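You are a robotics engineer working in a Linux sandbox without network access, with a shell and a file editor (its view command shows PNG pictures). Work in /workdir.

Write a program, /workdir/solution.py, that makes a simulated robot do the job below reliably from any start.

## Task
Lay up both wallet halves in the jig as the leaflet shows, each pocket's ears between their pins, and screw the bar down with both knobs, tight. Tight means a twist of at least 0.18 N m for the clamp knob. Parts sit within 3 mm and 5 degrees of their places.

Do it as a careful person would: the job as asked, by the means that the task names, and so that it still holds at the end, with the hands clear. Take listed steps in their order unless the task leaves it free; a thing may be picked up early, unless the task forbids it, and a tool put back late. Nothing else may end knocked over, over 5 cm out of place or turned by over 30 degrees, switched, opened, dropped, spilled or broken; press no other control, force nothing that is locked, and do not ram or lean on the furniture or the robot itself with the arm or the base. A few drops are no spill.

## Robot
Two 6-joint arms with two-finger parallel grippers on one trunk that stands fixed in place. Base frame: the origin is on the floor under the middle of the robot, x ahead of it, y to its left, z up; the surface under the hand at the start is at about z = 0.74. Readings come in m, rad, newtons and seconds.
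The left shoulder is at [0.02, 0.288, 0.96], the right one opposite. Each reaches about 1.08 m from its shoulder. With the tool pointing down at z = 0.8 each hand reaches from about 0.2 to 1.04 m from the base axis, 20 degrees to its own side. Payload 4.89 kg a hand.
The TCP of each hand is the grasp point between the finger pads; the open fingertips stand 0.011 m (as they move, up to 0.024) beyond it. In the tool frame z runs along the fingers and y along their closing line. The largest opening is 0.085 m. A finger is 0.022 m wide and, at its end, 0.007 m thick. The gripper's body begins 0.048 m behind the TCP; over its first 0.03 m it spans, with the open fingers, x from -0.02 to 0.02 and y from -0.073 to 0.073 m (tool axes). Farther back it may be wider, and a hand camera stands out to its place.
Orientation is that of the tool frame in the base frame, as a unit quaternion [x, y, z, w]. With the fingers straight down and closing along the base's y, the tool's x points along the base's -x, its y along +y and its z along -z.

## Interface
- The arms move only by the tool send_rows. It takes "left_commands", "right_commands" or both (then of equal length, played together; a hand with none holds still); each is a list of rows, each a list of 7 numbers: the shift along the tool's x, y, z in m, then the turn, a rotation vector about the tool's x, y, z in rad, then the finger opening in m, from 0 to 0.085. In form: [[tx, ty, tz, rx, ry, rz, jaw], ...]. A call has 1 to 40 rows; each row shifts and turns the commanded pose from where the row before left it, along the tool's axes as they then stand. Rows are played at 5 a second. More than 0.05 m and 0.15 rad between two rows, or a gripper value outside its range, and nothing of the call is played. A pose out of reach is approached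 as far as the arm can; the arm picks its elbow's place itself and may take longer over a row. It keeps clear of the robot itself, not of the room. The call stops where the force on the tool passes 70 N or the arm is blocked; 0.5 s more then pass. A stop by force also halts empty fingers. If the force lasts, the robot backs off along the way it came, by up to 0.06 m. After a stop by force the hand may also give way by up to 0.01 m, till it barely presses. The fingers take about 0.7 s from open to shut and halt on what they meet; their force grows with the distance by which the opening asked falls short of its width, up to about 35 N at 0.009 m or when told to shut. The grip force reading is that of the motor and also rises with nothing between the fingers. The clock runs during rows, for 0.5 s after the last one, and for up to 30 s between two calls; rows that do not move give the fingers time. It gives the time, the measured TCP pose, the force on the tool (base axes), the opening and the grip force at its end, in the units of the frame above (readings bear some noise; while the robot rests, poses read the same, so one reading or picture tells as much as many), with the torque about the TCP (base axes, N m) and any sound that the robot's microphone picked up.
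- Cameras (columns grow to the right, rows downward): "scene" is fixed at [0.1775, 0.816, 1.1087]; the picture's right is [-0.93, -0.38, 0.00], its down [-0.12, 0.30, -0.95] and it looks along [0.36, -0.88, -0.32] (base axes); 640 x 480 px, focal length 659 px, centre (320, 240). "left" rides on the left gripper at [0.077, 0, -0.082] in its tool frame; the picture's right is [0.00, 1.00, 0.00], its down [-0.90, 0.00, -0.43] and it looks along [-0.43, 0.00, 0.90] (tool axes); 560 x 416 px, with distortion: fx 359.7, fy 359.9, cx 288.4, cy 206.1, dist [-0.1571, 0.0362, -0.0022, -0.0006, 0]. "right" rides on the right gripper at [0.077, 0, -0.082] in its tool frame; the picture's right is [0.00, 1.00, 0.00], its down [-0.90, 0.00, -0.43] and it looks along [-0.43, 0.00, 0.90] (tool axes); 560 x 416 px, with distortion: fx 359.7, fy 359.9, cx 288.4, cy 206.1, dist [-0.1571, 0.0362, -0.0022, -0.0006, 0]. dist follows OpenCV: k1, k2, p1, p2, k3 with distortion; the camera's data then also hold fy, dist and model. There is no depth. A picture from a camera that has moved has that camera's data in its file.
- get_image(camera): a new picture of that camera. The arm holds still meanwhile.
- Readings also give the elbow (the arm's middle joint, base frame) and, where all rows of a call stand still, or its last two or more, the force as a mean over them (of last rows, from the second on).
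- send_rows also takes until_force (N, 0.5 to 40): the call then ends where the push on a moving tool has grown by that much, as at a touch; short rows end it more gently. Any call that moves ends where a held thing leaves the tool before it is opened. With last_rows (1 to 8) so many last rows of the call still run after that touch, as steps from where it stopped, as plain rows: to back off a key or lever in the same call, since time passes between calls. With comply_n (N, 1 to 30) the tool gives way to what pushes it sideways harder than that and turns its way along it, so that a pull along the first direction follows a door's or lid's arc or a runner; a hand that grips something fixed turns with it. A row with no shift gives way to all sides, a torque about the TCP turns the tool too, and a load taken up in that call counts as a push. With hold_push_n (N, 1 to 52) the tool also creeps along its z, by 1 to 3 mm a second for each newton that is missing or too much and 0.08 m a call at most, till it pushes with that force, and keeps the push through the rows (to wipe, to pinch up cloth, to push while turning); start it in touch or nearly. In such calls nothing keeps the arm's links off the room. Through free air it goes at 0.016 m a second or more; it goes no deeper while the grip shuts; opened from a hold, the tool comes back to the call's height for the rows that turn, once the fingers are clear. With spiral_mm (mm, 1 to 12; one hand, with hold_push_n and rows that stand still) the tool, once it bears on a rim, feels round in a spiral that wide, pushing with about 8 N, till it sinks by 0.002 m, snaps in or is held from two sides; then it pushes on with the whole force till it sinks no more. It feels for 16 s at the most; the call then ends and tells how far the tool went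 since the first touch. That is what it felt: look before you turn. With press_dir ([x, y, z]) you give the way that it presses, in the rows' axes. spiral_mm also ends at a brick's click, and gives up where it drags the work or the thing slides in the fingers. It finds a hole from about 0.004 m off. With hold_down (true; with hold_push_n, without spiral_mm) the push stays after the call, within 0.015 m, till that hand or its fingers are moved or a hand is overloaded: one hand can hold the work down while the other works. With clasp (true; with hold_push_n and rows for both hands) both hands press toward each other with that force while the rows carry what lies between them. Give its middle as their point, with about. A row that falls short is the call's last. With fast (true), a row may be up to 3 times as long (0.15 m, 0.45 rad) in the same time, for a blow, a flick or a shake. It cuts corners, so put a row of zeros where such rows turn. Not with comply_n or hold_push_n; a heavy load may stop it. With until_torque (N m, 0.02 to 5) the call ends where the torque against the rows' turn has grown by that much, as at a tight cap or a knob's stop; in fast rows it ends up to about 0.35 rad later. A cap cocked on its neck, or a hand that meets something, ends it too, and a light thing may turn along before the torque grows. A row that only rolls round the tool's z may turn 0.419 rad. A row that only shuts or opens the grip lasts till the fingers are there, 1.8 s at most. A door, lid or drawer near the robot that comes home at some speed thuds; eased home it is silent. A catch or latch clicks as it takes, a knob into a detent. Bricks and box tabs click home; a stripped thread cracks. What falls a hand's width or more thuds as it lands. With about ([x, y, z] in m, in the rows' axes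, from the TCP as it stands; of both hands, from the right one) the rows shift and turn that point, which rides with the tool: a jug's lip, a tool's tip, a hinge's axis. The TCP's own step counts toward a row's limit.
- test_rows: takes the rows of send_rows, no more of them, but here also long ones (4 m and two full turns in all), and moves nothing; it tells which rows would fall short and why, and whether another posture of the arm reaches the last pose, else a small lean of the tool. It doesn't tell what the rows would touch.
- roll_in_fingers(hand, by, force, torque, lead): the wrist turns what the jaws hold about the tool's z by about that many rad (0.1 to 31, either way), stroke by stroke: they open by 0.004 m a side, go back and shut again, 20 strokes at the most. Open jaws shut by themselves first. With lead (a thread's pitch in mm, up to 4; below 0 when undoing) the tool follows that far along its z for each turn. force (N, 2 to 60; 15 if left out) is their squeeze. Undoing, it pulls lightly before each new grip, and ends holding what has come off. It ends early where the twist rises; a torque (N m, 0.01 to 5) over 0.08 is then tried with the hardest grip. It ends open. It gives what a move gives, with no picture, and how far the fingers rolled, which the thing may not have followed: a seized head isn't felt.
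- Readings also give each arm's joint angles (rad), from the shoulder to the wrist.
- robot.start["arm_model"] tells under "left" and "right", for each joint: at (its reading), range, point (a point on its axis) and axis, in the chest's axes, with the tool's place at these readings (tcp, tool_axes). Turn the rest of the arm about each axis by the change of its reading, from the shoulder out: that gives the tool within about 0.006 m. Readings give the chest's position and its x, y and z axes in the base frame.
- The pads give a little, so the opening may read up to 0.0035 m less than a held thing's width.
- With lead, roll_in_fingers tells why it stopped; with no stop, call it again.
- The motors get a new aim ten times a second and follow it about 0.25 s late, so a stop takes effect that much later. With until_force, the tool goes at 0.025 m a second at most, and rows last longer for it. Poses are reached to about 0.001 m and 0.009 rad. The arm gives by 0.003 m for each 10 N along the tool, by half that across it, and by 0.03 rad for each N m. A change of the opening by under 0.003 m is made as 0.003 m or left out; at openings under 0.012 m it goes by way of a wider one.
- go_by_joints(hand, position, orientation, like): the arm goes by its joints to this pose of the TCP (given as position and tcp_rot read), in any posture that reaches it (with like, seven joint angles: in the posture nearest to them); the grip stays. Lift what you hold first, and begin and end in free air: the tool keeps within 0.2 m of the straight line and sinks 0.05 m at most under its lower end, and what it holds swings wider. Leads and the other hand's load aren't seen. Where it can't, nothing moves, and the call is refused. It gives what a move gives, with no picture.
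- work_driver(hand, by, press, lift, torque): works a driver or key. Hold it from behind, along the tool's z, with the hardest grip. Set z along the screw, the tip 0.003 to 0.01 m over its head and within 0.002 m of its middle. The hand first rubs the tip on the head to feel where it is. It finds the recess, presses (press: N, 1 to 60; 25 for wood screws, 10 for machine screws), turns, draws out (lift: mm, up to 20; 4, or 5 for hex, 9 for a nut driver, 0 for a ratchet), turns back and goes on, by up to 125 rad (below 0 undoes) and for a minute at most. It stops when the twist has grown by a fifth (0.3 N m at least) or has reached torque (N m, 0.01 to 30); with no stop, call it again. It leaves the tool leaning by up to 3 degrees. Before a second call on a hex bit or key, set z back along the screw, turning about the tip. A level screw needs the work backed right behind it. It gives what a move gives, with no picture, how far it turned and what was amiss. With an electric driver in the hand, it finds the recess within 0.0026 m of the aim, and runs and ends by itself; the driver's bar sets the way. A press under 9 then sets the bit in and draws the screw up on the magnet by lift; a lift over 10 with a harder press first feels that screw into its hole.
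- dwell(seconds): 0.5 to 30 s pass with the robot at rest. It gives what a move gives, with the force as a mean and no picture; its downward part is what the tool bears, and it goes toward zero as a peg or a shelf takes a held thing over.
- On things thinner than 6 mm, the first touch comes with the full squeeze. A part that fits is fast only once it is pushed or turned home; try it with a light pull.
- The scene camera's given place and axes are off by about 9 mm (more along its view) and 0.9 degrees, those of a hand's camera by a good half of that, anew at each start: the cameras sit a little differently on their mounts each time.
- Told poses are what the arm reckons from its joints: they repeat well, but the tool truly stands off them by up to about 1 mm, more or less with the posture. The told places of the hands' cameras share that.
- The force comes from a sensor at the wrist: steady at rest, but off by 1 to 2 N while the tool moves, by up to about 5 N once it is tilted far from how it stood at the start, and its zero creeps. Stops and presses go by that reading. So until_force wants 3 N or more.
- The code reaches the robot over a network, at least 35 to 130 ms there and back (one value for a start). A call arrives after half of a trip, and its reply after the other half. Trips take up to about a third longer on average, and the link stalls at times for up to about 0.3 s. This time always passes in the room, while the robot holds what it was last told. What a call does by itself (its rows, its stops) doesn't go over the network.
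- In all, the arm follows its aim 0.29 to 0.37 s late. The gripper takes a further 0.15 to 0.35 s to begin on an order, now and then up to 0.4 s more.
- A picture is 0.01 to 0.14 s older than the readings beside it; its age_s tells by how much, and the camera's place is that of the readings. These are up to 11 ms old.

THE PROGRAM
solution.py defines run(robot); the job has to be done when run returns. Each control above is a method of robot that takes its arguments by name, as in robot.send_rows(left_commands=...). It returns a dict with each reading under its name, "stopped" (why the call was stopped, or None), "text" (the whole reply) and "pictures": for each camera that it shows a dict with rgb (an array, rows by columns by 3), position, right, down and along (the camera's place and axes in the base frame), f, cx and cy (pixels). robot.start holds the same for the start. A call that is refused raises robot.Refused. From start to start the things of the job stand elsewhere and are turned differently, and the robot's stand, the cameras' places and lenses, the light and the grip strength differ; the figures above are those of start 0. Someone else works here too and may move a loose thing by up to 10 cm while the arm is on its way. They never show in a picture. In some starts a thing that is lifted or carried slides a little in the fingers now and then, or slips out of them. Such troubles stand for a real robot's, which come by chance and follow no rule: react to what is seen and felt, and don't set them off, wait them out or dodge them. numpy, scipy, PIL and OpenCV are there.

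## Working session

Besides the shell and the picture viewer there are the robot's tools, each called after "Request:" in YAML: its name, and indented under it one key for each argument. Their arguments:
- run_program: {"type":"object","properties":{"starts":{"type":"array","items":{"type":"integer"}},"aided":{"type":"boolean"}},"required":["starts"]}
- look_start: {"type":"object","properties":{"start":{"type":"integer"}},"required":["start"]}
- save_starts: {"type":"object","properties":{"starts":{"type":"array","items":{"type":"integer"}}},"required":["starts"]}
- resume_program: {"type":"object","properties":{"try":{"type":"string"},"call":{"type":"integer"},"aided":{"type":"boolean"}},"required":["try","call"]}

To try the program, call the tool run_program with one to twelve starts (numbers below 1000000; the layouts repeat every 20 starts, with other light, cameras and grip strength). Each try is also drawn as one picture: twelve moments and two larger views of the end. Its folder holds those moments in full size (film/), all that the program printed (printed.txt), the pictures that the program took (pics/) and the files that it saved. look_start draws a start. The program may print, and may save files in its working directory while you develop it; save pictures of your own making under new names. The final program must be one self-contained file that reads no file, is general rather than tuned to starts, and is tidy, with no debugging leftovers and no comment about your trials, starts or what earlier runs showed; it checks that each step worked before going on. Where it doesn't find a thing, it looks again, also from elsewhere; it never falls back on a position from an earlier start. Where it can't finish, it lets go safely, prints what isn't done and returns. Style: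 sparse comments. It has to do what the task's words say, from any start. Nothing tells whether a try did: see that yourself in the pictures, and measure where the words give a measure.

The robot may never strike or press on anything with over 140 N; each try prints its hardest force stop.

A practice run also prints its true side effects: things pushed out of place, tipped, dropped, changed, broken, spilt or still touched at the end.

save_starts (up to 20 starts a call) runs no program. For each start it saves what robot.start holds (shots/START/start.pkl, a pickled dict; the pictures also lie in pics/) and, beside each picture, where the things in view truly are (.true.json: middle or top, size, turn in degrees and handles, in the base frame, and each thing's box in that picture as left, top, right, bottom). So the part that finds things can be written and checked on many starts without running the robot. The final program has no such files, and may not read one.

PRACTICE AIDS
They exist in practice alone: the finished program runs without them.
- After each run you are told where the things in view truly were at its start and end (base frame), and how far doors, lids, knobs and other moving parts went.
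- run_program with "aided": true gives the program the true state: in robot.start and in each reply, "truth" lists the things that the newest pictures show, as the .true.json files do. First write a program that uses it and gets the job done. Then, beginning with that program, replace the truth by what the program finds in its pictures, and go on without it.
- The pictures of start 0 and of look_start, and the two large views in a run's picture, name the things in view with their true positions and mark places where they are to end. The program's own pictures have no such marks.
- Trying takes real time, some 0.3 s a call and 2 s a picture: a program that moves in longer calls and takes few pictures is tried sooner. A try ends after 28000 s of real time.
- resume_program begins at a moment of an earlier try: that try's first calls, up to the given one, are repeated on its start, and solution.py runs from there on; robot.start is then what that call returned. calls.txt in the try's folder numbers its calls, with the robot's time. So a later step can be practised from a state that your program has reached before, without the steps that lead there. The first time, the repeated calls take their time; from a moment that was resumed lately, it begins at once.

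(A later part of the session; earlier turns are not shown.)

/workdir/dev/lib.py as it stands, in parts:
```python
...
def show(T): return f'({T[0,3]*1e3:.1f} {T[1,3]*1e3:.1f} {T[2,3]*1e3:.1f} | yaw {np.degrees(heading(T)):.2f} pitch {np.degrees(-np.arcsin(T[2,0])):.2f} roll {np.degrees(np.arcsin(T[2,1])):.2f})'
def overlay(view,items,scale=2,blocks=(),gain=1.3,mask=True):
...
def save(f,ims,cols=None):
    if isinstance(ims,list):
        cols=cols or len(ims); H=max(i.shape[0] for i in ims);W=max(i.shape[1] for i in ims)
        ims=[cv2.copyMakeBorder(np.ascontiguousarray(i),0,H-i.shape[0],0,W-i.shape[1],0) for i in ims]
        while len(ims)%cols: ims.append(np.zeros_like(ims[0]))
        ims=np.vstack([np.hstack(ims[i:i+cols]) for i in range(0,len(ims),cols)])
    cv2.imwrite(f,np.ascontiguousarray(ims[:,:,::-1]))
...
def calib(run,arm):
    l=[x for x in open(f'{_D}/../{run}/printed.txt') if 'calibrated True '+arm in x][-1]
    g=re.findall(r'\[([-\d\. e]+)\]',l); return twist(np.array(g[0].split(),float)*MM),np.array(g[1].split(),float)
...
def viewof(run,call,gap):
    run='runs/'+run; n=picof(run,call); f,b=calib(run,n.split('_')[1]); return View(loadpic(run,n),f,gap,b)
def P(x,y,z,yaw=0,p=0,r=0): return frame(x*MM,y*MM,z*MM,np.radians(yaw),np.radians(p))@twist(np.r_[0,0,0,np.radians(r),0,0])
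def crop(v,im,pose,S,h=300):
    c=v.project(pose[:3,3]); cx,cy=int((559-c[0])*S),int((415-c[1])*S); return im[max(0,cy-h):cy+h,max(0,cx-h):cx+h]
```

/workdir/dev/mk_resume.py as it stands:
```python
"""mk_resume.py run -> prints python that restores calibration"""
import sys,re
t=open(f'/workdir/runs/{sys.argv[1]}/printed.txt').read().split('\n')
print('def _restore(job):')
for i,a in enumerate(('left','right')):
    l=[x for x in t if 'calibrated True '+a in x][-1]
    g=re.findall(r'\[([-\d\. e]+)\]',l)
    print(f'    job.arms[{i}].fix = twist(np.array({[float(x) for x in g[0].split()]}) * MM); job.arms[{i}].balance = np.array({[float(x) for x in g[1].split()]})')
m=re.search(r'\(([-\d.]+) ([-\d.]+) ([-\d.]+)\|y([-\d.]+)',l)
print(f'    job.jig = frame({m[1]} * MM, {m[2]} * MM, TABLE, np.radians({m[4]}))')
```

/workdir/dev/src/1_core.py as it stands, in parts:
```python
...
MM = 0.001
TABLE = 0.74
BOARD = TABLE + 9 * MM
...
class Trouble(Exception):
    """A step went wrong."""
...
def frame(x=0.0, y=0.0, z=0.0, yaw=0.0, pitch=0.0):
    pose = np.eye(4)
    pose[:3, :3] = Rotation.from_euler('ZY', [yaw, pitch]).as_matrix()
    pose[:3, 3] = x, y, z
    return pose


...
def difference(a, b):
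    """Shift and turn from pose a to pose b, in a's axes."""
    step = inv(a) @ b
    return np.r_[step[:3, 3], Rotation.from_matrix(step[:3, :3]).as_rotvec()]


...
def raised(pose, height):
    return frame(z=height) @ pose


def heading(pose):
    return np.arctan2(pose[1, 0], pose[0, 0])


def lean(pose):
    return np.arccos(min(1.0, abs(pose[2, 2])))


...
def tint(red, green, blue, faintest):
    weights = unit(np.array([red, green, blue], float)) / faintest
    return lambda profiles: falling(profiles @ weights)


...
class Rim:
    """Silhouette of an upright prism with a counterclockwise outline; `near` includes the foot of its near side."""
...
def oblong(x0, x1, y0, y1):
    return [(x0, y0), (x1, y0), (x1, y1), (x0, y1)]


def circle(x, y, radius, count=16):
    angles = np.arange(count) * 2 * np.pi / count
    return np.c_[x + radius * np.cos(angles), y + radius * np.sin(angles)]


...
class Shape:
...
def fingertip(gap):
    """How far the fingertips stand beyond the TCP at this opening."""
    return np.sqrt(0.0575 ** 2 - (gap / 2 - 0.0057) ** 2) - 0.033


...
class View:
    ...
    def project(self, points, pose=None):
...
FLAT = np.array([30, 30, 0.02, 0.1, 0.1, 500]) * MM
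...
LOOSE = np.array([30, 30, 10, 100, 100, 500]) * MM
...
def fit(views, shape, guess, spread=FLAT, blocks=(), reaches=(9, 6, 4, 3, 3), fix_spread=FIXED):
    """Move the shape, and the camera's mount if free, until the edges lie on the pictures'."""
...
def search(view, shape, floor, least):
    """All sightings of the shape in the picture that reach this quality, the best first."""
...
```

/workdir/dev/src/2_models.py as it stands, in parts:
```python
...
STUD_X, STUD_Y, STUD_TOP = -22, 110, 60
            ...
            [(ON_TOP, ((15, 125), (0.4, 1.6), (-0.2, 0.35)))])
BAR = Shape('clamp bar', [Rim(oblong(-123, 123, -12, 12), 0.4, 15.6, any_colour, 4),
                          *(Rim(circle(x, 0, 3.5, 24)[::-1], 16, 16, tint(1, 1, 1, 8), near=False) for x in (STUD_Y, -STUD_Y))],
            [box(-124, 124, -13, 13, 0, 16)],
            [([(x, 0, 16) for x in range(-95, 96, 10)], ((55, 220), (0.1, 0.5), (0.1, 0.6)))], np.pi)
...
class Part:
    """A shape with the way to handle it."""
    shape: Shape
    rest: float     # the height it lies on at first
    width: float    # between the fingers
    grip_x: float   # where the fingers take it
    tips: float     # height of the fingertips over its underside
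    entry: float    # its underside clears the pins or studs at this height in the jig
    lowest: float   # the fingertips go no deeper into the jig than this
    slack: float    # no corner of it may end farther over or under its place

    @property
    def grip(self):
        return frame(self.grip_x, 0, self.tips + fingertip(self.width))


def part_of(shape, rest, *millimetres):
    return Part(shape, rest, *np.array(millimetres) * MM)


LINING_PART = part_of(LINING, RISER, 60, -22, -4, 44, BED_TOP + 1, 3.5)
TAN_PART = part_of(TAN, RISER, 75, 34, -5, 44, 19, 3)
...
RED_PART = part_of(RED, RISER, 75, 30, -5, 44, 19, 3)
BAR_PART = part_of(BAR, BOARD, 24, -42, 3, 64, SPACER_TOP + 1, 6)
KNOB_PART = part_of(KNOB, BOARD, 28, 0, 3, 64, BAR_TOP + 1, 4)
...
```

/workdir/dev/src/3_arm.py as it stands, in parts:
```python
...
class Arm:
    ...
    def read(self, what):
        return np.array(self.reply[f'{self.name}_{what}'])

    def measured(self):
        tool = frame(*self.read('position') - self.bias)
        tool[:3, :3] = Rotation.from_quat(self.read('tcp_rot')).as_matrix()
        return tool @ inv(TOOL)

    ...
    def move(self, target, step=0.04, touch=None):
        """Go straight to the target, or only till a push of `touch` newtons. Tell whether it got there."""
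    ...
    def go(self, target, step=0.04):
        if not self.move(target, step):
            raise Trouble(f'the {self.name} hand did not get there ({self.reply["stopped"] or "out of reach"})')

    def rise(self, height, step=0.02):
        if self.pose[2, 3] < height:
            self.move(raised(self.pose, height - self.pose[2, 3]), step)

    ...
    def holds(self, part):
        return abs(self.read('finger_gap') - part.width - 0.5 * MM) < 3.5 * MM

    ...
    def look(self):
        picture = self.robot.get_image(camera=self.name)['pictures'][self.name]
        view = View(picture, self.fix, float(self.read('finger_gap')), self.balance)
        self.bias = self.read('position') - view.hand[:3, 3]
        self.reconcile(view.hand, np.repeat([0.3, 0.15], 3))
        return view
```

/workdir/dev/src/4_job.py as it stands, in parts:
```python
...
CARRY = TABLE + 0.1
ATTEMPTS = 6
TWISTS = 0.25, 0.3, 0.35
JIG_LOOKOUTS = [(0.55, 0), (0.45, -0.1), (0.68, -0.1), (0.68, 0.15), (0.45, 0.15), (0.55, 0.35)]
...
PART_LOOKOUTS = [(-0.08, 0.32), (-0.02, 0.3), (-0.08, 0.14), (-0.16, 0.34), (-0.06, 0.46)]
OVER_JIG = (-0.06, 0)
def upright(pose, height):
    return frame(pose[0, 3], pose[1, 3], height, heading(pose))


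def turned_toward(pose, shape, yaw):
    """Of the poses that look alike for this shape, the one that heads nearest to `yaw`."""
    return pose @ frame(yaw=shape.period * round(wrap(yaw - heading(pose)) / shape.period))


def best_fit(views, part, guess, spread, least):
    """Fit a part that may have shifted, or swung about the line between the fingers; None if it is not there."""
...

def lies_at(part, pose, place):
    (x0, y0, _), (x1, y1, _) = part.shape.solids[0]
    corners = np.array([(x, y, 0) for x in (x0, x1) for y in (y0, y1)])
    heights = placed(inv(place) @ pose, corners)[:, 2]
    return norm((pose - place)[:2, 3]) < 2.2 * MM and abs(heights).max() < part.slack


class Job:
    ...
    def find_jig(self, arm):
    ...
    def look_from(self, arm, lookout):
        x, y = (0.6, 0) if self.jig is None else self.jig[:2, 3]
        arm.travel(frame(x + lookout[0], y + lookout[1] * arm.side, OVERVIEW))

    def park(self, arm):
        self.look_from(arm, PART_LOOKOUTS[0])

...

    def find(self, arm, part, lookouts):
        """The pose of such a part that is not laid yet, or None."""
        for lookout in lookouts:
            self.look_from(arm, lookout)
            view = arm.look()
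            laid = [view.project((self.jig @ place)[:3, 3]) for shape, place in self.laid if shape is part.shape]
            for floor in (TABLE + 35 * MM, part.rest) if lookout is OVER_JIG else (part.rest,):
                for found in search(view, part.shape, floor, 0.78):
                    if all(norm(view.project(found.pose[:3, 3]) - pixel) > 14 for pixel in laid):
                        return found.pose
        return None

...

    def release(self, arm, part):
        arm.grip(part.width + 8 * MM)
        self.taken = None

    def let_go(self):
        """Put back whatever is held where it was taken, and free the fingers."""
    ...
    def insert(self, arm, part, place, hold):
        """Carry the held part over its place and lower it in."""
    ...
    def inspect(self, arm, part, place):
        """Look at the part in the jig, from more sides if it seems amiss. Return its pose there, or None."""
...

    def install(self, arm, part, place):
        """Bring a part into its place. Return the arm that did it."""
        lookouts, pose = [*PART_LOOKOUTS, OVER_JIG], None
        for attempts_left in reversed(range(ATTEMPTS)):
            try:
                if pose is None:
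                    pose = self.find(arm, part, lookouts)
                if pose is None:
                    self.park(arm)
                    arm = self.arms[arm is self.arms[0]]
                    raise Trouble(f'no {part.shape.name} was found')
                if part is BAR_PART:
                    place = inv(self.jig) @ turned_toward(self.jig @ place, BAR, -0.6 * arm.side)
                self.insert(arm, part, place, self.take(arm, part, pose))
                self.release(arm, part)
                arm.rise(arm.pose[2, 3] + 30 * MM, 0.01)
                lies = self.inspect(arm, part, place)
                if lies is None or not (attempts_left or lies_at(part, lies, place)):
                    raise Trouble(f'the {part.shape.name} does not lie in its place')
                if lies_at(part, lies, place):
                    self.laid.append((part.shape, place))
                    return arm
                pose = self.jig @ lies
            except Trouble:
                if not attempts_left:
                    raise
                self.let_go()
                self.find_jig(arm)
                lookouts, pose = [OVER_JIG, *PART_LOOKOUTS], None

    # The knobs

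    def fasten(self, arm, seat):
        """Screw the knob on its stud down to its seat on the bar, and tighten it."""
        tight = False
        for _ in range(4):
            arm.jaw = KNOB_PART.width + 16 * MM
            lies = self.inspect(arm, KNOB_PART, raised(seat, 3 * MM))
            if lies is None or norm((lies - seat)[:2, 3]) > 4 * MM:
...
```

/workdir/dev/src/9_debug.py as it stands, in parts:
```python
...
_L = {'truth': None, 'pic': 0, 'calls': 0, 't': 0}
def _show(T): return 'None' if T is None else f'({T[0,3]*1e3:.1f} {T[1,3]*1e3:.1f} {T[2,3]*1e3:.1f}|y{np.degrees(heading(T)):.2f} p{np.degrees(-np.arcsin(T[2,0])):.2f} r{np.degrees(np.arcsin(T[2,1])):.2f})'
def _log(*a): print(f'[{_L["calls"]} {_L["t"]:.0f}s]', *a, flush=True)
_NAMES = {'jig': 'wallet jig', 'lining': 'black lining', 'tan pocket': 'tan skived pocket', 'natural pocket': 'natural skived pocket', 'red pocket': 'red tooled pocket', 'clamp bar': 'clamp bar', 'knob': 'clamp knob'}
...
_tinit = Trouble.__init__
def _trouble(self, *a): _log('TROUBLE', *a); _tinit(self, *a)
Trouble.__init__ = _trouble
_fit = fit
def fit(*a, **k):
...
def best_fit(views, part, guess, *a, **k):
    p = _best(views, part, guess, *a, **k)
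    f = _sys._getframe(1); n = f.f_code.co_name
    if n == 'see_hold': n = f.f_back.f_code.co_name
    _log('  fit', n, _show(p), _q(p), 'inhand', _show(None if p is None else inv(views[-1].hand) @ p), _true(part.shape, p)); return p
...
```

```bash
cd /workdir; sed -n 125,131p runs/022_start60/printed.txt | cut -c1-260; cd dev; cat > t8.py <<'E'
from lib import *
v=viewof('022_start59',261,0.024); v2=viewof('022_start60',256,0.040); v3=viewof('022_start60',253,0.040)
a=overlay(v,[(BAR,P(653.7,-84.8,841.4,90.26,-.2,-.17))],2)
b=overlay(v2,[(BAR,P(716.8,-396.9,749.9,87.36,-.43,0))],2)
print(show(v2.hand),show(v3.hand))
save('m.png',[a,b])
E
python t8.py
```

```text
[251 456s] FIND right clamp bar (717.7 -397.0 749.0|y87.40 p-0.00 r0.00) q0.99/156   TRUE err [ 1.7 -1.   0. ] yaw -93.0 tilt 0
[253 462s]   fit look_closely (716.9 -396.9 749.4|y87.37 p-0.03 r-0.01) q1.00/103 inhand (41.8 0.7 -71.0|y-0.21 p-0.08 r-0.17)   TRUE err [ 0.9 -0.9  0.4] yaw -93.0 tilt 0
[256 466s]   fit look_closely (716.8 -396.9 749.9|y87.36 p-0.43 r-0.01) q0.98/75 inhand (53.4 -0.1 -25.5|y-0.19 p-0.49 r-0.17)   TRUE err [ 0.8 -1.   0.9] yaw -93.0 tilt 0
[256 466s] TROUBLE the clamp bar has moved
[259 474s] JIG True (626.3 -81.4 740.0|y0.17 p-0.00 r0.00) best q0.95   TRUE err [ 1.3 -1.4  0. ] yaw -90.0 tilt 0
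[261 481s] FIND right clamp bar (701.9 -383.2 775.0|y87.35 p0.00 r0.00) q0.90/86   TRUE err [-14.1  12.8  26. ] yaw -93.0 tilt 0
[263 487s]   fit look_closely None best q0.41 inhand None 
(714.5 -450.2 775.4 | yaw 87.55 pitch 0.06 roll 0.17) (716.0 -438.6 820.4 | yaw 87.58 pitch 0.05 roll 0.16)
```

View /workdir/dev/m.png

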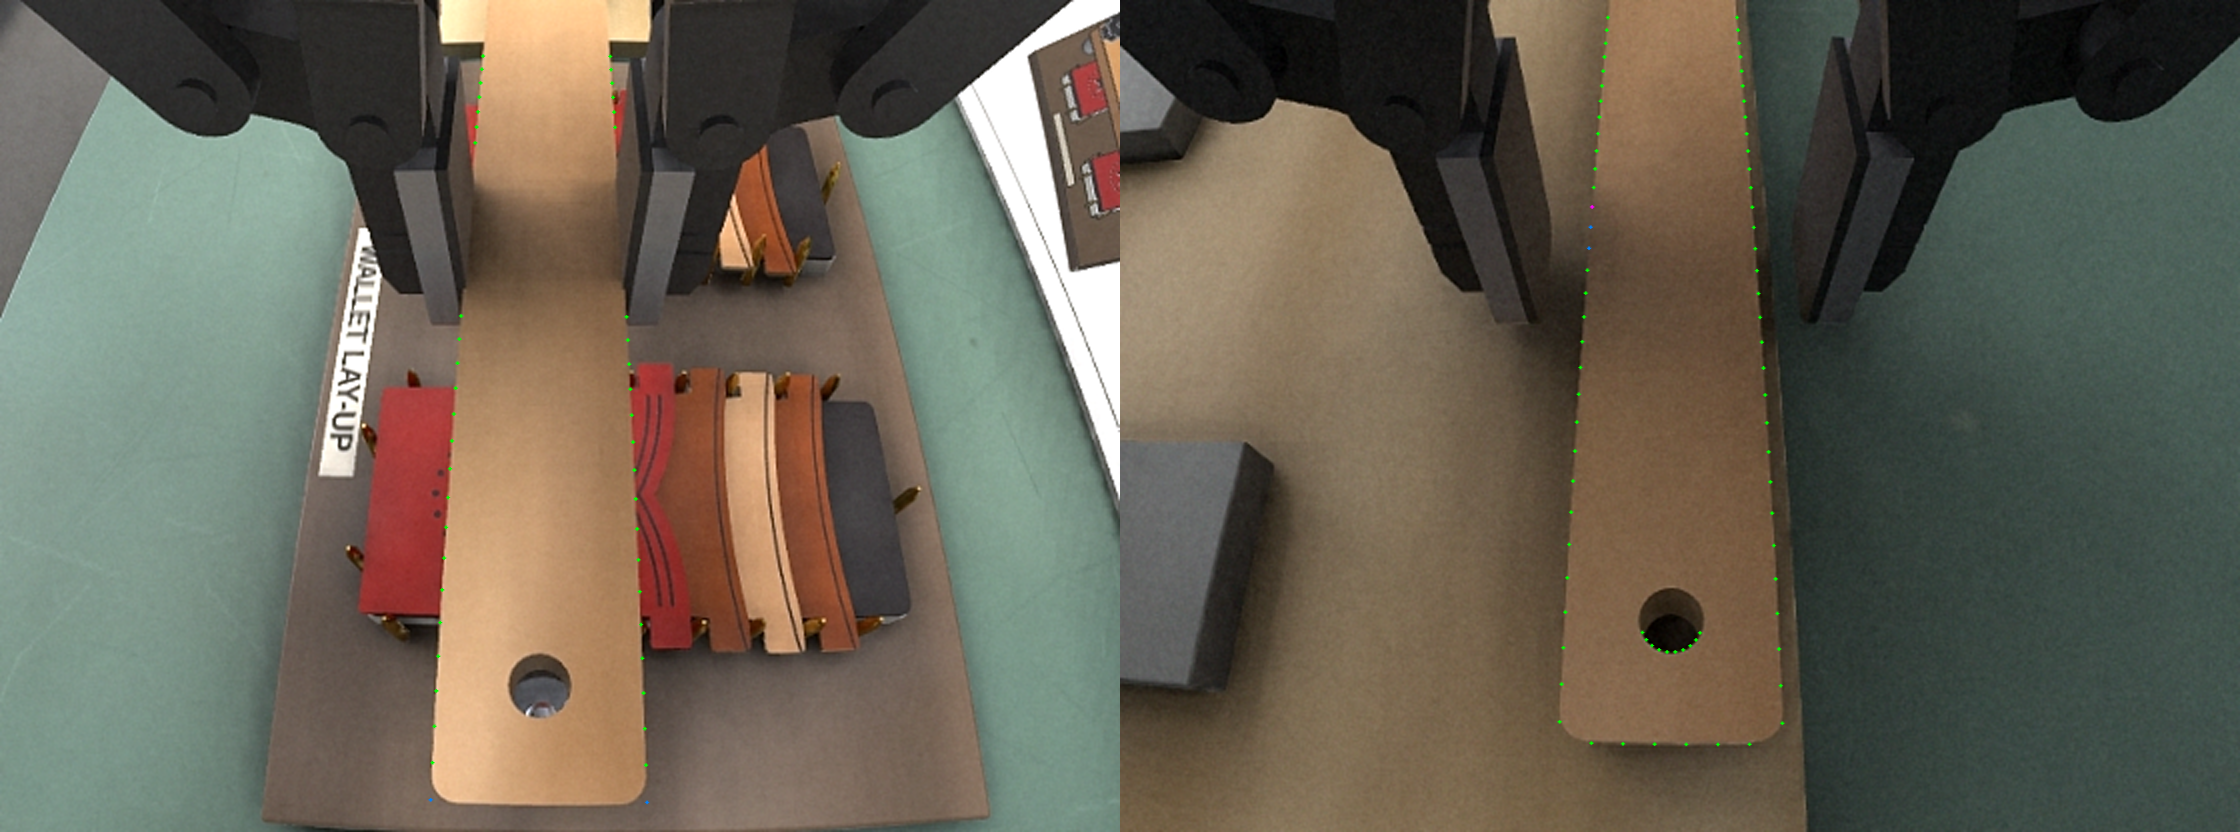

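```bash
cd /workdir/dev; cat > t8.py <<'E'
from lib import *
v3=viewof('022_start60',253,0.040)
g=upright(P(716.9,-396.9,749.4,87.37),BOARD)
for r in [(9,),(9,6),(9,6,4),(9,6,4,3,3)]:
    f=fit([v3],BAR,g,FLAT,reaches=r); print(show(f.pose),f.quality,f.matched)
save('m.png',[overlay(v3,[(BAR,g)],2),overlay(v3,[(BAR,f.pose)],2)])
E
python t8.py
```

```text
(716.9 -397.1 749.0 | yaw 87.36 pitch 0.00 roll 0.00) 1.0 108
(716.7 -399.6 749.0 | yaw 87.36 pitch 0.00 roll 0.00) 1.0 102
(716.4 -406.7 749.0 | yaw 87.37 pitch -0.00 roll 0.00) 1.0 102
(716.3 -408.5 749.0 | yaw 87.36 pitch -0.00 roll 0.00) 0.6666666666666666 102
```

View /workdir/dev/m.png

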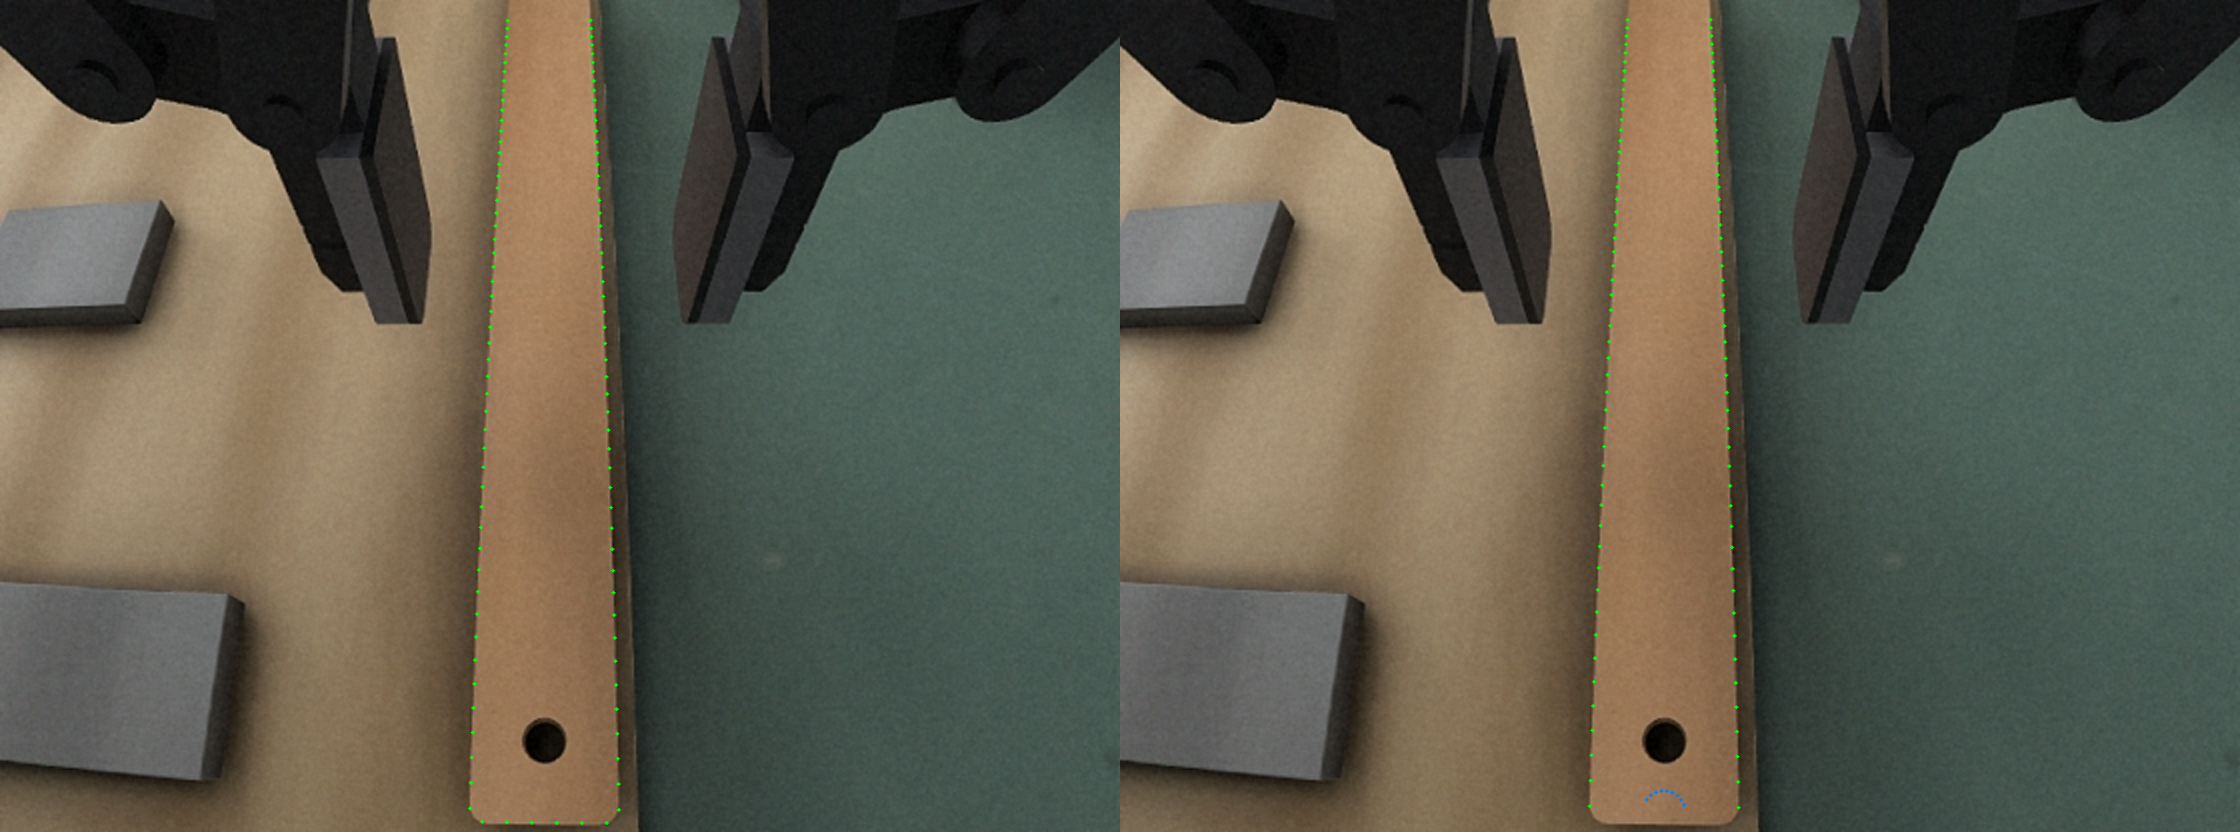

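```bash
cd /workdir; cat > dev/slips.py <<'E'
import sys,re,glob,numpy as np
for f in sorted(sum((glob.glob(f'/workdir/runs/{p}*/log.txt')+glob.glob(f'/workdir/runs/{p}*/printed.txt') for p in sys.argv[1:]),[])):
    last=None; name=''; n=0; out=[]
    for l in open(f):
        m=re.search(r'FIND (\w+ [a-z ]+)',l)
        if m: name=m[1]; last=None; n+=1
        m=re.search(r'^\[(\d+) (\d+)s\]\s+fit (\w+) .*inhand \(([-\d.]+) ([-\d.]+) ([-\d.]+)\|y([-\d.]+) p([-\d.]+) r([-\d.]+)',l)
        if m:
            h=np.array(m.groups()[3:],float)
            if m[3] in('align','insert') and last is not None:
                d=h-last
                if abs(d[:3]).max()>1.6 or abs(d[4:]).max()>2.2: out.append(f'  #{n} {name} call {m[1]} {lastk}->{m[3]} {d.round(1)}')
            last=h; lastk=m[3]
        if 'left the tool' in l and 'ROBOT' in l: out.append(f'  #{n} {name} DROP {l[:60]}')
    print(f.split('/')[-2],len(out)); print('\n'.join(out[:8]),end='\n' if out else '')
E
python dev/slips.py 016 018 022
```

```text
016_start32 0
016_start47 0
018_start42 0
018_start43 2
  #1 left lining  call 40 look_closely->align [ 0.1 -0.2 -1.8  0.2  2.7 -0.1]
  #10 right red pocket  call 238 look_closely->align [ 0.   0.  -3.2  0.  -4.6  0.3]
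018_start47 1
  #3 left tan pocket  call 87 align->align [ 0.1 -0.1 -1.5  0.1 -2.5 -0.4]
018_start49 1
  #1 left lining  DROP [42 99s]   ROBOT send_rows ['stopped in row 5 (left hand): t
022_start50 2
  #1 left lining  call 40 look_closely->align [-0.1  0.1 -2.4 -0.2  3.6 -0.1]
  #2 right lining  call 64 look_closely->align [ 0.1 -0.3 -2.3 -0.1  2.9 -0.4]
022_start51 2
  #1 left lining  DROP [41 97s]   ROBOT send_rows ['stopped in row 5 (left hand): t
  #2 left lining  DROP [53 120s]   ROBOT send_rows ['stopped in row 1 (left hand): 
022_start53 3
  #5 left natural pocket  call 128 look_closely->align [-0.7  0.6 -0.1  0.9  2.9  0.4]
  #5 left natural pocket  call 130 align->align [ 0.1 -0.1  1.  -0.2 -2.8 -0.4]
  #8 right tan pocket  call 196 look_closely->align [-0.1 -0.4 -1.8 -0.2 -2.  -0.6]
022_start54 3
  #5 left natural pocket  call 128 look_closely->align [-0.7 -0.5 -0.1 -0.8  2.6 -0.8]
  #5 left natural pocket  call 130 align->align [ 0.1  0.1  1.1  0.2 -2.6 -0. ]
  #8 right tan pocket  call 196 look_closely->align [ 0.   0.3 -2.3 -0.1 -2.6  0.3]
022_start55 0
022_start56 0
022_start57 4
  #3 left tan pocket  call 84 look_closely->align [ 0.  -0.3 -1.6 -0.1 -1.6 -0.3]
  #4 right tan pocket  call 106 look_closely->align [-0.1  0.8 -3.2  0.2 -4.   0.3]
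  #5 left natural pocket  call 130 look_closely->align [-0.3  0.5 -1.8 -0.2 -2.6  0.3]
  #5 left natural pocket  call 132 align->align [ 0.2  0.1 -2.2 -0.2 -3.2  0.4]
022_start58 0
022_start59 1
  #11 right clamp bar  call 261 look_closely->align [-5.6  0.2  0.3  0.   0.  -0.1]
022_start60 0
022_start61 0
022_start64 0
```

```bash
cd /workdir && cp -r dev/src dev/src_v2 && python - <<'E'
p='dev/src/2_models.py'; s=open(p).read()
s=s.replace("""BAR = Shape('clamp bar', [Rim(oblong(-123, 123, -12, 12), 0.4, 15.6, any_colour, 4),
                          *(Rim(circle(x, 0, 3.5, 24)[::-1], 16, 16, tint(1, 1, 1, 8), near=False) for x in (STUD_Y, -STUD_Y))],""",
"""BAR = Shape('clamp bar', [Rim(oblong(-123, 123, -12, 12), 0.4, 15.6, any_colour, 4),
                          *(Rim(circle(x, 0, 3.5)[::-1], 16, 16, tint(1, 1, 1, 4)) for x in (STUD_Y, -STUD_Y))],""")
s=s.replace("part_of(BAR, BOARD, 24, -42, 3,","part_of(BAR, BOARD, 24, -53, 3,")
open(p,'w').write(s)
E
cd dev; cat > t8.py <<'E'
from lib import *
import re
ims=[]
for run in ['022_start50','022_start53','022_start54','022_start55','022_start56','022_start58','022_start59','022_start60','022_start61','022_start64','018_start47','018_start43']:
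    on=False; out=[]
    for l in open(f'../runs/{run}/printed.txt'):
        if 'FIND' in l:
            if on and 'bar' in l: break
            on='bar' in l
        m=re.match(r'\[(\d+) \d+s\]\s+(FIND right clamp bar|fit \w+) \(([-\d.]+) ([-\d.]+) ([-\d.]+)\|y([-\d.]+) p([-\d.]+) r([-\d.]+)\) q([\d.]+)',l)
        if on and m and len(out)<7:
            g=P(*map(float,m.groups()[2:8])); gap=.024 if m[2] in('fit align','fit insert') else .04
            v=viewof(run,int(m[1]),gap); f=fit([v],BAR,g,LOOSE)
            out.append(f'{m[2][4:7]} {m[9]}>{f.quality:.2f} dx{difference(g,f.pose)[0]*1e3:.1f}')
            if m[2]=='fit insert' and len(ims)<12 and not any('ins' in o[:3] for o in out[:-1]):
                ims.append(crop(v,overlay(v,[(BAR,f.pose)],3),f.pose@frame(-.11,0,.016),3,150))
    print(run[4:],' | '.join(out))
save('m.png',ims,6)
E
python t8.py
```

```text
start50  ri 1.00>1.00 dx-1.2 | loo 1.00>1.00 dx0.0 | loo 0.99>0.99 dx0.0 | ali 0.93>0.98 dx0.0 | ali 0.92>0.98 dx0.0 | ins 1.00>0.86 dx0.0 | ins 1.00>0.91 dx0.1
start53  ri 1.00>0.51 dx30.1 | loo 1.00>1.00 dx-0.0 | loo 0.92>1.00 dx0.1 | ali 0.90>0.98 dx0.0 | ali 0.96>1.00 dx-0.0 | ins 0.96>0.82 dx-0.0 | ins 1.00>0.92 dx0.0
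start54  ri 0.97>0.45 dx13.7 | loo 1.00>1.00 dx-0.0 | loo 0.92>0.92 dx-0.0 | ali 0.96>0.99 dx0.0 | ali 0.92>0.98 dx0.0 | ins 0.92>0.79 dx0.0 | ins 1.00>0.92 dx0.0
start55  ri 0.97>0.68 dx-4.9 | loo 1.00>1.00 dx-0.0 | loo 0.97>0.98 dx0.1 | ali 0.97>0.98 dx0.3 | ali 0.97>0.97 dx0.1 | ins 0.98>0.86 dx0.0 | ins 1.00>0.97 dx-0.1
start56  ri 1.00>0.96 dx-3.0 | loo 1.00>1.00 dx-0.1 | loo 0.93>0.93 dx-0.0 | ali 0.96>1.00 dx-0.1 | ali 1.00>1.00 dx-0.0 | ins 1.00>0.90 dx-0.0 | ins 1.00>0.91 dx-0.0
start58  ri 1.00>1.00 dx2.0 | loo 1.00>1.00 dx0.0 | loo 0.91>0.99 dx0.1 | loo 0.91>0.99 dx-0.0 | ali 0.96>1.00 dx0.0 | ali 0.95>0.95 dx0.0 | ins 0.90>0.88 dx0.0
start59  ri 1.00>0.61 dx2.6 | loo 1.00>1.00 dx0.0 | loo 0.92>1.00 dx0.1 | ali 0.96>0.66 dx-0.7 | ali 0.96>0.66 dx-1.2 | ins 0.96>0.68 dx-0.9 | ali 0.96>0.68 dx-0.9
start60  ri 0.99>1.00 dx3.2 | loo 1.00>1.00 dx-0.3 | loo 0.98>0.91 dx0.1
start61  ri 0.91>0.66 dx3.3 | loo 1.00>1.00 dx0.0 | loo 1.00>1.00 dx0.0 | ali 0.92>1.00 dx0.1 | ali 0.92>1.00 dx0.1 | ins 0.77>0.78 dx0.1 | ins 0.97>0.86 dx0.1
start64  ri 0.97>1.00 dx-0.2 | loo 1.00>1.00 dx-0.0 | loo 0.92>1.00 dx0.0 | ali 0.92>0.99 dx0.1 | ali 0.92>0.97 dx0.1 | ins 0.92>0.82 dx-0.0 | ins 1.00>1.00 dx0.1
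start47  ri 1.00>0.94 dx0.2 | loo 1.00>1.00 dx0.0 | loo 0.98>0.98 dx0.0 | ali 0.96>0.96 dx0.1 | ali 0.96>0.97 dx0.1 | ins 0.96>0.85 dx0.1 | ins 1.00>1.00 dx0.1
start43  ri 1.00>1.00 dx2.9 | loo 1.00>1.00 dx-0.0 | loo 0.95>0.99 dx0.1 | ali 0.90>0.96 dx-0.0 | ali 0.88>0.96 dx-0.0 | ins 0.96>0.82 dx-0.1 | ins 1.00>0.94 dx-0.0
```

View /workdir/dev/m.png

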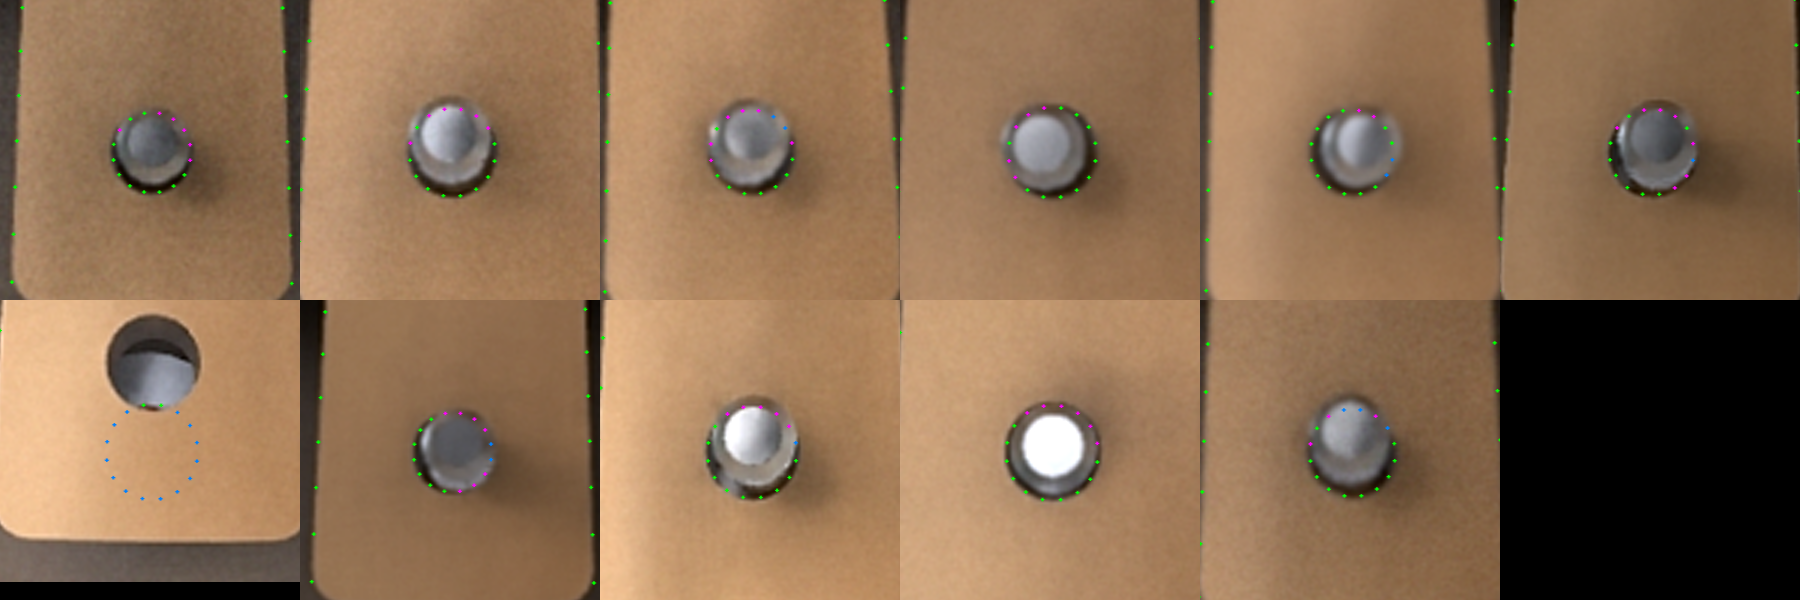

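```bash
cd /workdir && python - <<'E'
p='dev/src/4_job.py'; s=open(p).read()
def sub(a,b):
    global s
    assert s.count(a)==1,(s.count(a),a)
    s=s.replace(a,b)
def between(a,b,new):
    global s
    i=s.index(a); j=s.index(b,i); s=s[:i]+new+s[j:]
sub("TWISTS = 0.25, 0.3, 0.35","TWISTS = 0.2, 0.27, 0.35")
sub('''def lies_at(part''','''def level_fit(views, part, pose):
    """One picture leaves open how high a thing lies. Move it along that line of sight till all pictures agree."""
    ray = (views[0].pose - pose)[:3, 3]
    guesses = [upright(frame(*ray * (z - pose[2, 3]) / ray[2]) @ pose, z) for z in TABLE + np.arange(0, 60, 9) * MM]
    return max((fit(views, part.shape, guess) for guess in guesses), key=lambda found: found.quality).pose


def resting_pose(view, part, guess):
    """Fit a loose part, and level it if it lies flat on a known floor; None if it is not there."""
    pose = best_fit([view], part, guess, LOOSE, 0.68)
    for floor in (part.rest, TABLE, BOARD):
        if pose is not None and abs(pose[2, 3] - floor) < 3 * MM and lean(pose) < 0.05:
            return fit([view], part.shape, upright(pose, floor)).pose
    return pose


def lies_at(part''')
between("    def find(self, arm, part, lookouts):","    def release(self",'''    def is_laid(self, view, part, pose):
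        laid = [view.project((self.jig @ place)[:3, 3]) for shape, place in self.laid if shape is part.shape]
        return any(norm(view.project(pose[:3, 3]) - pixel) < 14 for pixel in laid)

    def facing(self, arm, part, pose, attempt=0):
        """Of the part's poses that look alike, the one to take it by."""
        if part is BAR_PART:
            yaw = -0.6 * arm.side
        elif part is KNOB_PART:
            yaw = 0.8 * arm.side * (0, 1, -1, 2)[attempt % 4]
        else:
            yaw = heading(self.jig) if norm((pose - self.jig)[:2, 3]) < 0.1 else 0
        return turned_toward(pose, part.shape, yaw)

    def find(self, arm, part, lookouts):
        """The pose of such a part that is not laid yet, or None."""
        for lookout in lookouts:
            self.look_from(arm, lookout)
            far = arm.look()
            floors = (part.rest, TABLE + 35 * MM) if lookout is OVER_JIG else (part.rest,)
            sightings = [found for floor in floors for found in search(far, part.shape, floor, 0.7)
                         if not self.is_laid(far, part, found.pose)]
            if sightings:
                pose = self.facing(arm, part, max(sightings, key=lambda found: found.quality).pose)
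                arm.jaw = part.opening
                arm.move(upright(pose, pose[2, 3] + 80 * MM) @ part.grip)
                near = arm.look()
                pose = resting_pose(near, part, level_fit([far, near], part, pose))
                if pose is not None and not self.is_laid(near, part, pose):
                    return pose
        return None

    def take(self, arm, part, pose):
        """Grip the part and lift it. Return its pose in the hand."""
        arm.jaw = part.opening
        arm.go(raised(pose @ part.grip, 30 * MM), 0.015)
        for _ in range(4):
            if not arm.move(pose @ part.grip, 4 * MM, touch=6):
                # Something lies beside it; a thick part can still be gripped above that.
                part = replace(part, tips=(inv(pose) @ arm.measured())[2, 3] - fingertip(part.opening) + 0.7 * MM)
                if part.tips > part.top - 4.5 * MM:
                    raise Trouble(f'the fingers met something beside the {part.shape.name}')
                continue
            view = arm.look()
            pose = resting_pose(view, part, pose)
            miss = np.full(6, np.inf) if pose is None else difference(pose @ part.grip, arm.pose)
            if norm(miss[:3]) > 5 * MM or norm(miss[3:]) > 0.15:
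                raise Trouble(f'the {part.shape.name} has moved')
            if norm(miss[:3]) < 1.2 * MM and norm(miss[3:]) < 0.04:
                break
        self.taken = arm, part, arm.pose
        arm.grip(part.width - 9 * MM)
        if arm.holds(part):
            arm.move(raised(arm.pose, CARRY - pose[2, 3]), 0.015)
        if not arm.holds(part):
            raise Trouble(f'the {part.shape.name} is not in the fingers')
        return inv(arm.pose if view is None else view.hand) @ pose

''')
open(p,'w').write(s)
E
grep -n "is KNOB_PART\|is BAR_PART" dev/src/4_job.py
```

```text
30:        turns += [frame(yaw=yaw) for yaw in np.radians([11, -11, 22]) if part is KNOB_PART]
131:        if part is BAR_PART:
133:        elif part is KNOB_PART:
210:        return view, hold @ frame(yaw=-heading(hold)) if part is KNOB_PART else hold
273:                if part is BAR_PART:
```

```bash
cd /workdir && python - <<'E'
p='dev/src/4_job.py'; s=open(p).read()
def sub(a,b):
    global s
    assert s.count(a)==1,(s.count(a),a)
    s=s.replace(a,b)
def between(a,b,new):
    global s
    i=s.index(a); j=s.index(b,i); s=s[:i]+new+s[j:]
between("    def take(self","    def release(self",'''    def take(self, arm, part, pose):
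        """Grip the part and lift it. Return its pose in the hand."""
        grip, arm.jaw = part.grip, part.opening
        arm.go(raised(pose @ grip, 30 * MM), 0.015)
        for _ in range(3):
            if not arm.move(pose @ grip, 4 * MM, touch=6):
                # Something lies beside the part; a thick one can still be gripped above that.
                tips = (inv(pose) @ arm.measured())[2, 3] - fingertip(part.opening) + 0.7 * MM
                if tips > part.top - 4.5 * MM:
                    raise Trouble(f'the fingers met something beside the {part.shape.name}')
                grip = raised(part.grip, tips - part.tips)
                arm.go(pose @ grip)
            view = arm.look()
            pose = resting_pose(view, part, pose)
            miss = np.full(6, np.inf) if pose is None else difference(pose @ grip, arm.pose)
            if norm(miss[:3]) > 5 * MM or norm(miss[3:]) > 0.15:
                raise Trouble(f'the {part.shape.name} has moved')
            if norm(miss[:3]) < 1.2 * MM and norm(miss[3:]) < 0.04:
                break
        self.taken = arm, part, arm.pose
        arm.grip(part.width - 9 * MM)
        if arm.holds(part):
            arm.move(raised(arm.pose, CARRY - pose[2, 3]), 0.015)
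        if not arm.holds(part):
            raise Trouble(f'the {part.shape.name} is not in the fingers')
        return inv(view.hand) @ pose

''')
between("    def install(self","    # The knobs",'''    def install(self, arm, part, place):
        """Bring a part into its place. Return the arm that did it."""
        carried, trouble = False, Trouble(f'the {part.shape.name} does not stay in its place')
        for attempt in range(ATTEMPTS + 1):
            if part is BAR_PART:
                place = inv(self.jig) @ self.facing(arm, part, self.jig @ place)
            try:
                lies = self.inspect(arm, part, place) if carried else None
                if lies is not None and lies_at(part, lies, place):
                    self.laid.append((part.shape, place))
                    return arm
                if attempt == ATTEMPTS:
                    break
                lookouts = [OVER_JIG, *PART_LOOKOUTS] if carried else [*PART_LOOKOUTS, OVER_JIG]
                pose = self.find(arm, part, lookouts) if lies is None else self.jig @ lies
                if pose is None:
                    self.park(arm)
                    arm = self.arms[arm is self.arms[0]]
                    raise Trouble(f'no {part.shape.name} was found')
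                hold = self.take(arm, part, self.facing(arm, part, pose, attempt))
                carried = True
                self.insert(arm, part, place, hold)
                self.release(arm, part)
                arm.rise(arm.pose[2, 3] + 30 * MM, 0.01)
            except Trouble as latest:
                trouble = latest
                self.let_go()
                self.find_jig(arm)
        raise trouble

''')
open(p,'w').write(s)

p='dev/src/2_models.py'; s=open(p).read()
sub('''    @property
    def grip(self):''','''    @property
    def top(self):
        return self.shape.solids[0][1, 2]

    @property
    def opening(self):
        return self.width + 10 * MM

    @property
    def grip(self):''')
open(p,'w').write(s)

p='dev/src/9_debug.py'; s=open(p).read()
sub('''def _log(*a): print(f'[{_L["calls"]} {_L["t"]:.0f}s]', *a, flush=True)''','''_F = open('log.txt', 'w')
def _log(*a): print(f'[{_L["calls"]} {_L["t"]:.0f}s]', *a, file=_F, flush=True)''')
sub("def _trouble(self, *a): _log('TROUBLE', *a); _tinit(self, *a)","""def _trouble(self, *a):
    if 'does not stay' not in a[0]: _log('TROUBLE', *a); print(_L['calls'], a[0][:70])
    _tinit(self, *a)""")
sub("    if n == 'see_hold'","    if n in ('see_hold', 'resting_pose')".rstrip())
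open(p,'w').write(s)
E
grep -n "n in (" dev/src/9_debug.py; sed -i "s#printed.txt') if 'calibrated#'+('log.txt' if os.path.exists(f'{_D}/../{run}/log.txt') else 'printed.txt')) if 'calibrated#" dev/lib.py; grep -n "def calib" -A2 dev/lib.py; sed -i "s#/printed.txt')#/log.txt')#" dev/mk_resume.py; dev/build.sh
```

```text
42:    if n in ('see_hold', 'resting_pose'): n = f.f_back.f_code.co_name
37:def calib(run,arm):
38-    l=[x for x in open(f'{_D}/../{run}/'+('log.txt' if os.path.exists(f'{_D}/../{run}/log.txt') else 'printed.txt')) if 'calibrated True '+arm in x][-1]
39-    g=re.findall(r'\[([-\d\. e]+)\]',l); return twist(np.array(g[0].split(),float)*MM),np.array(g[1].split(),float)
975 ../solution.py
```

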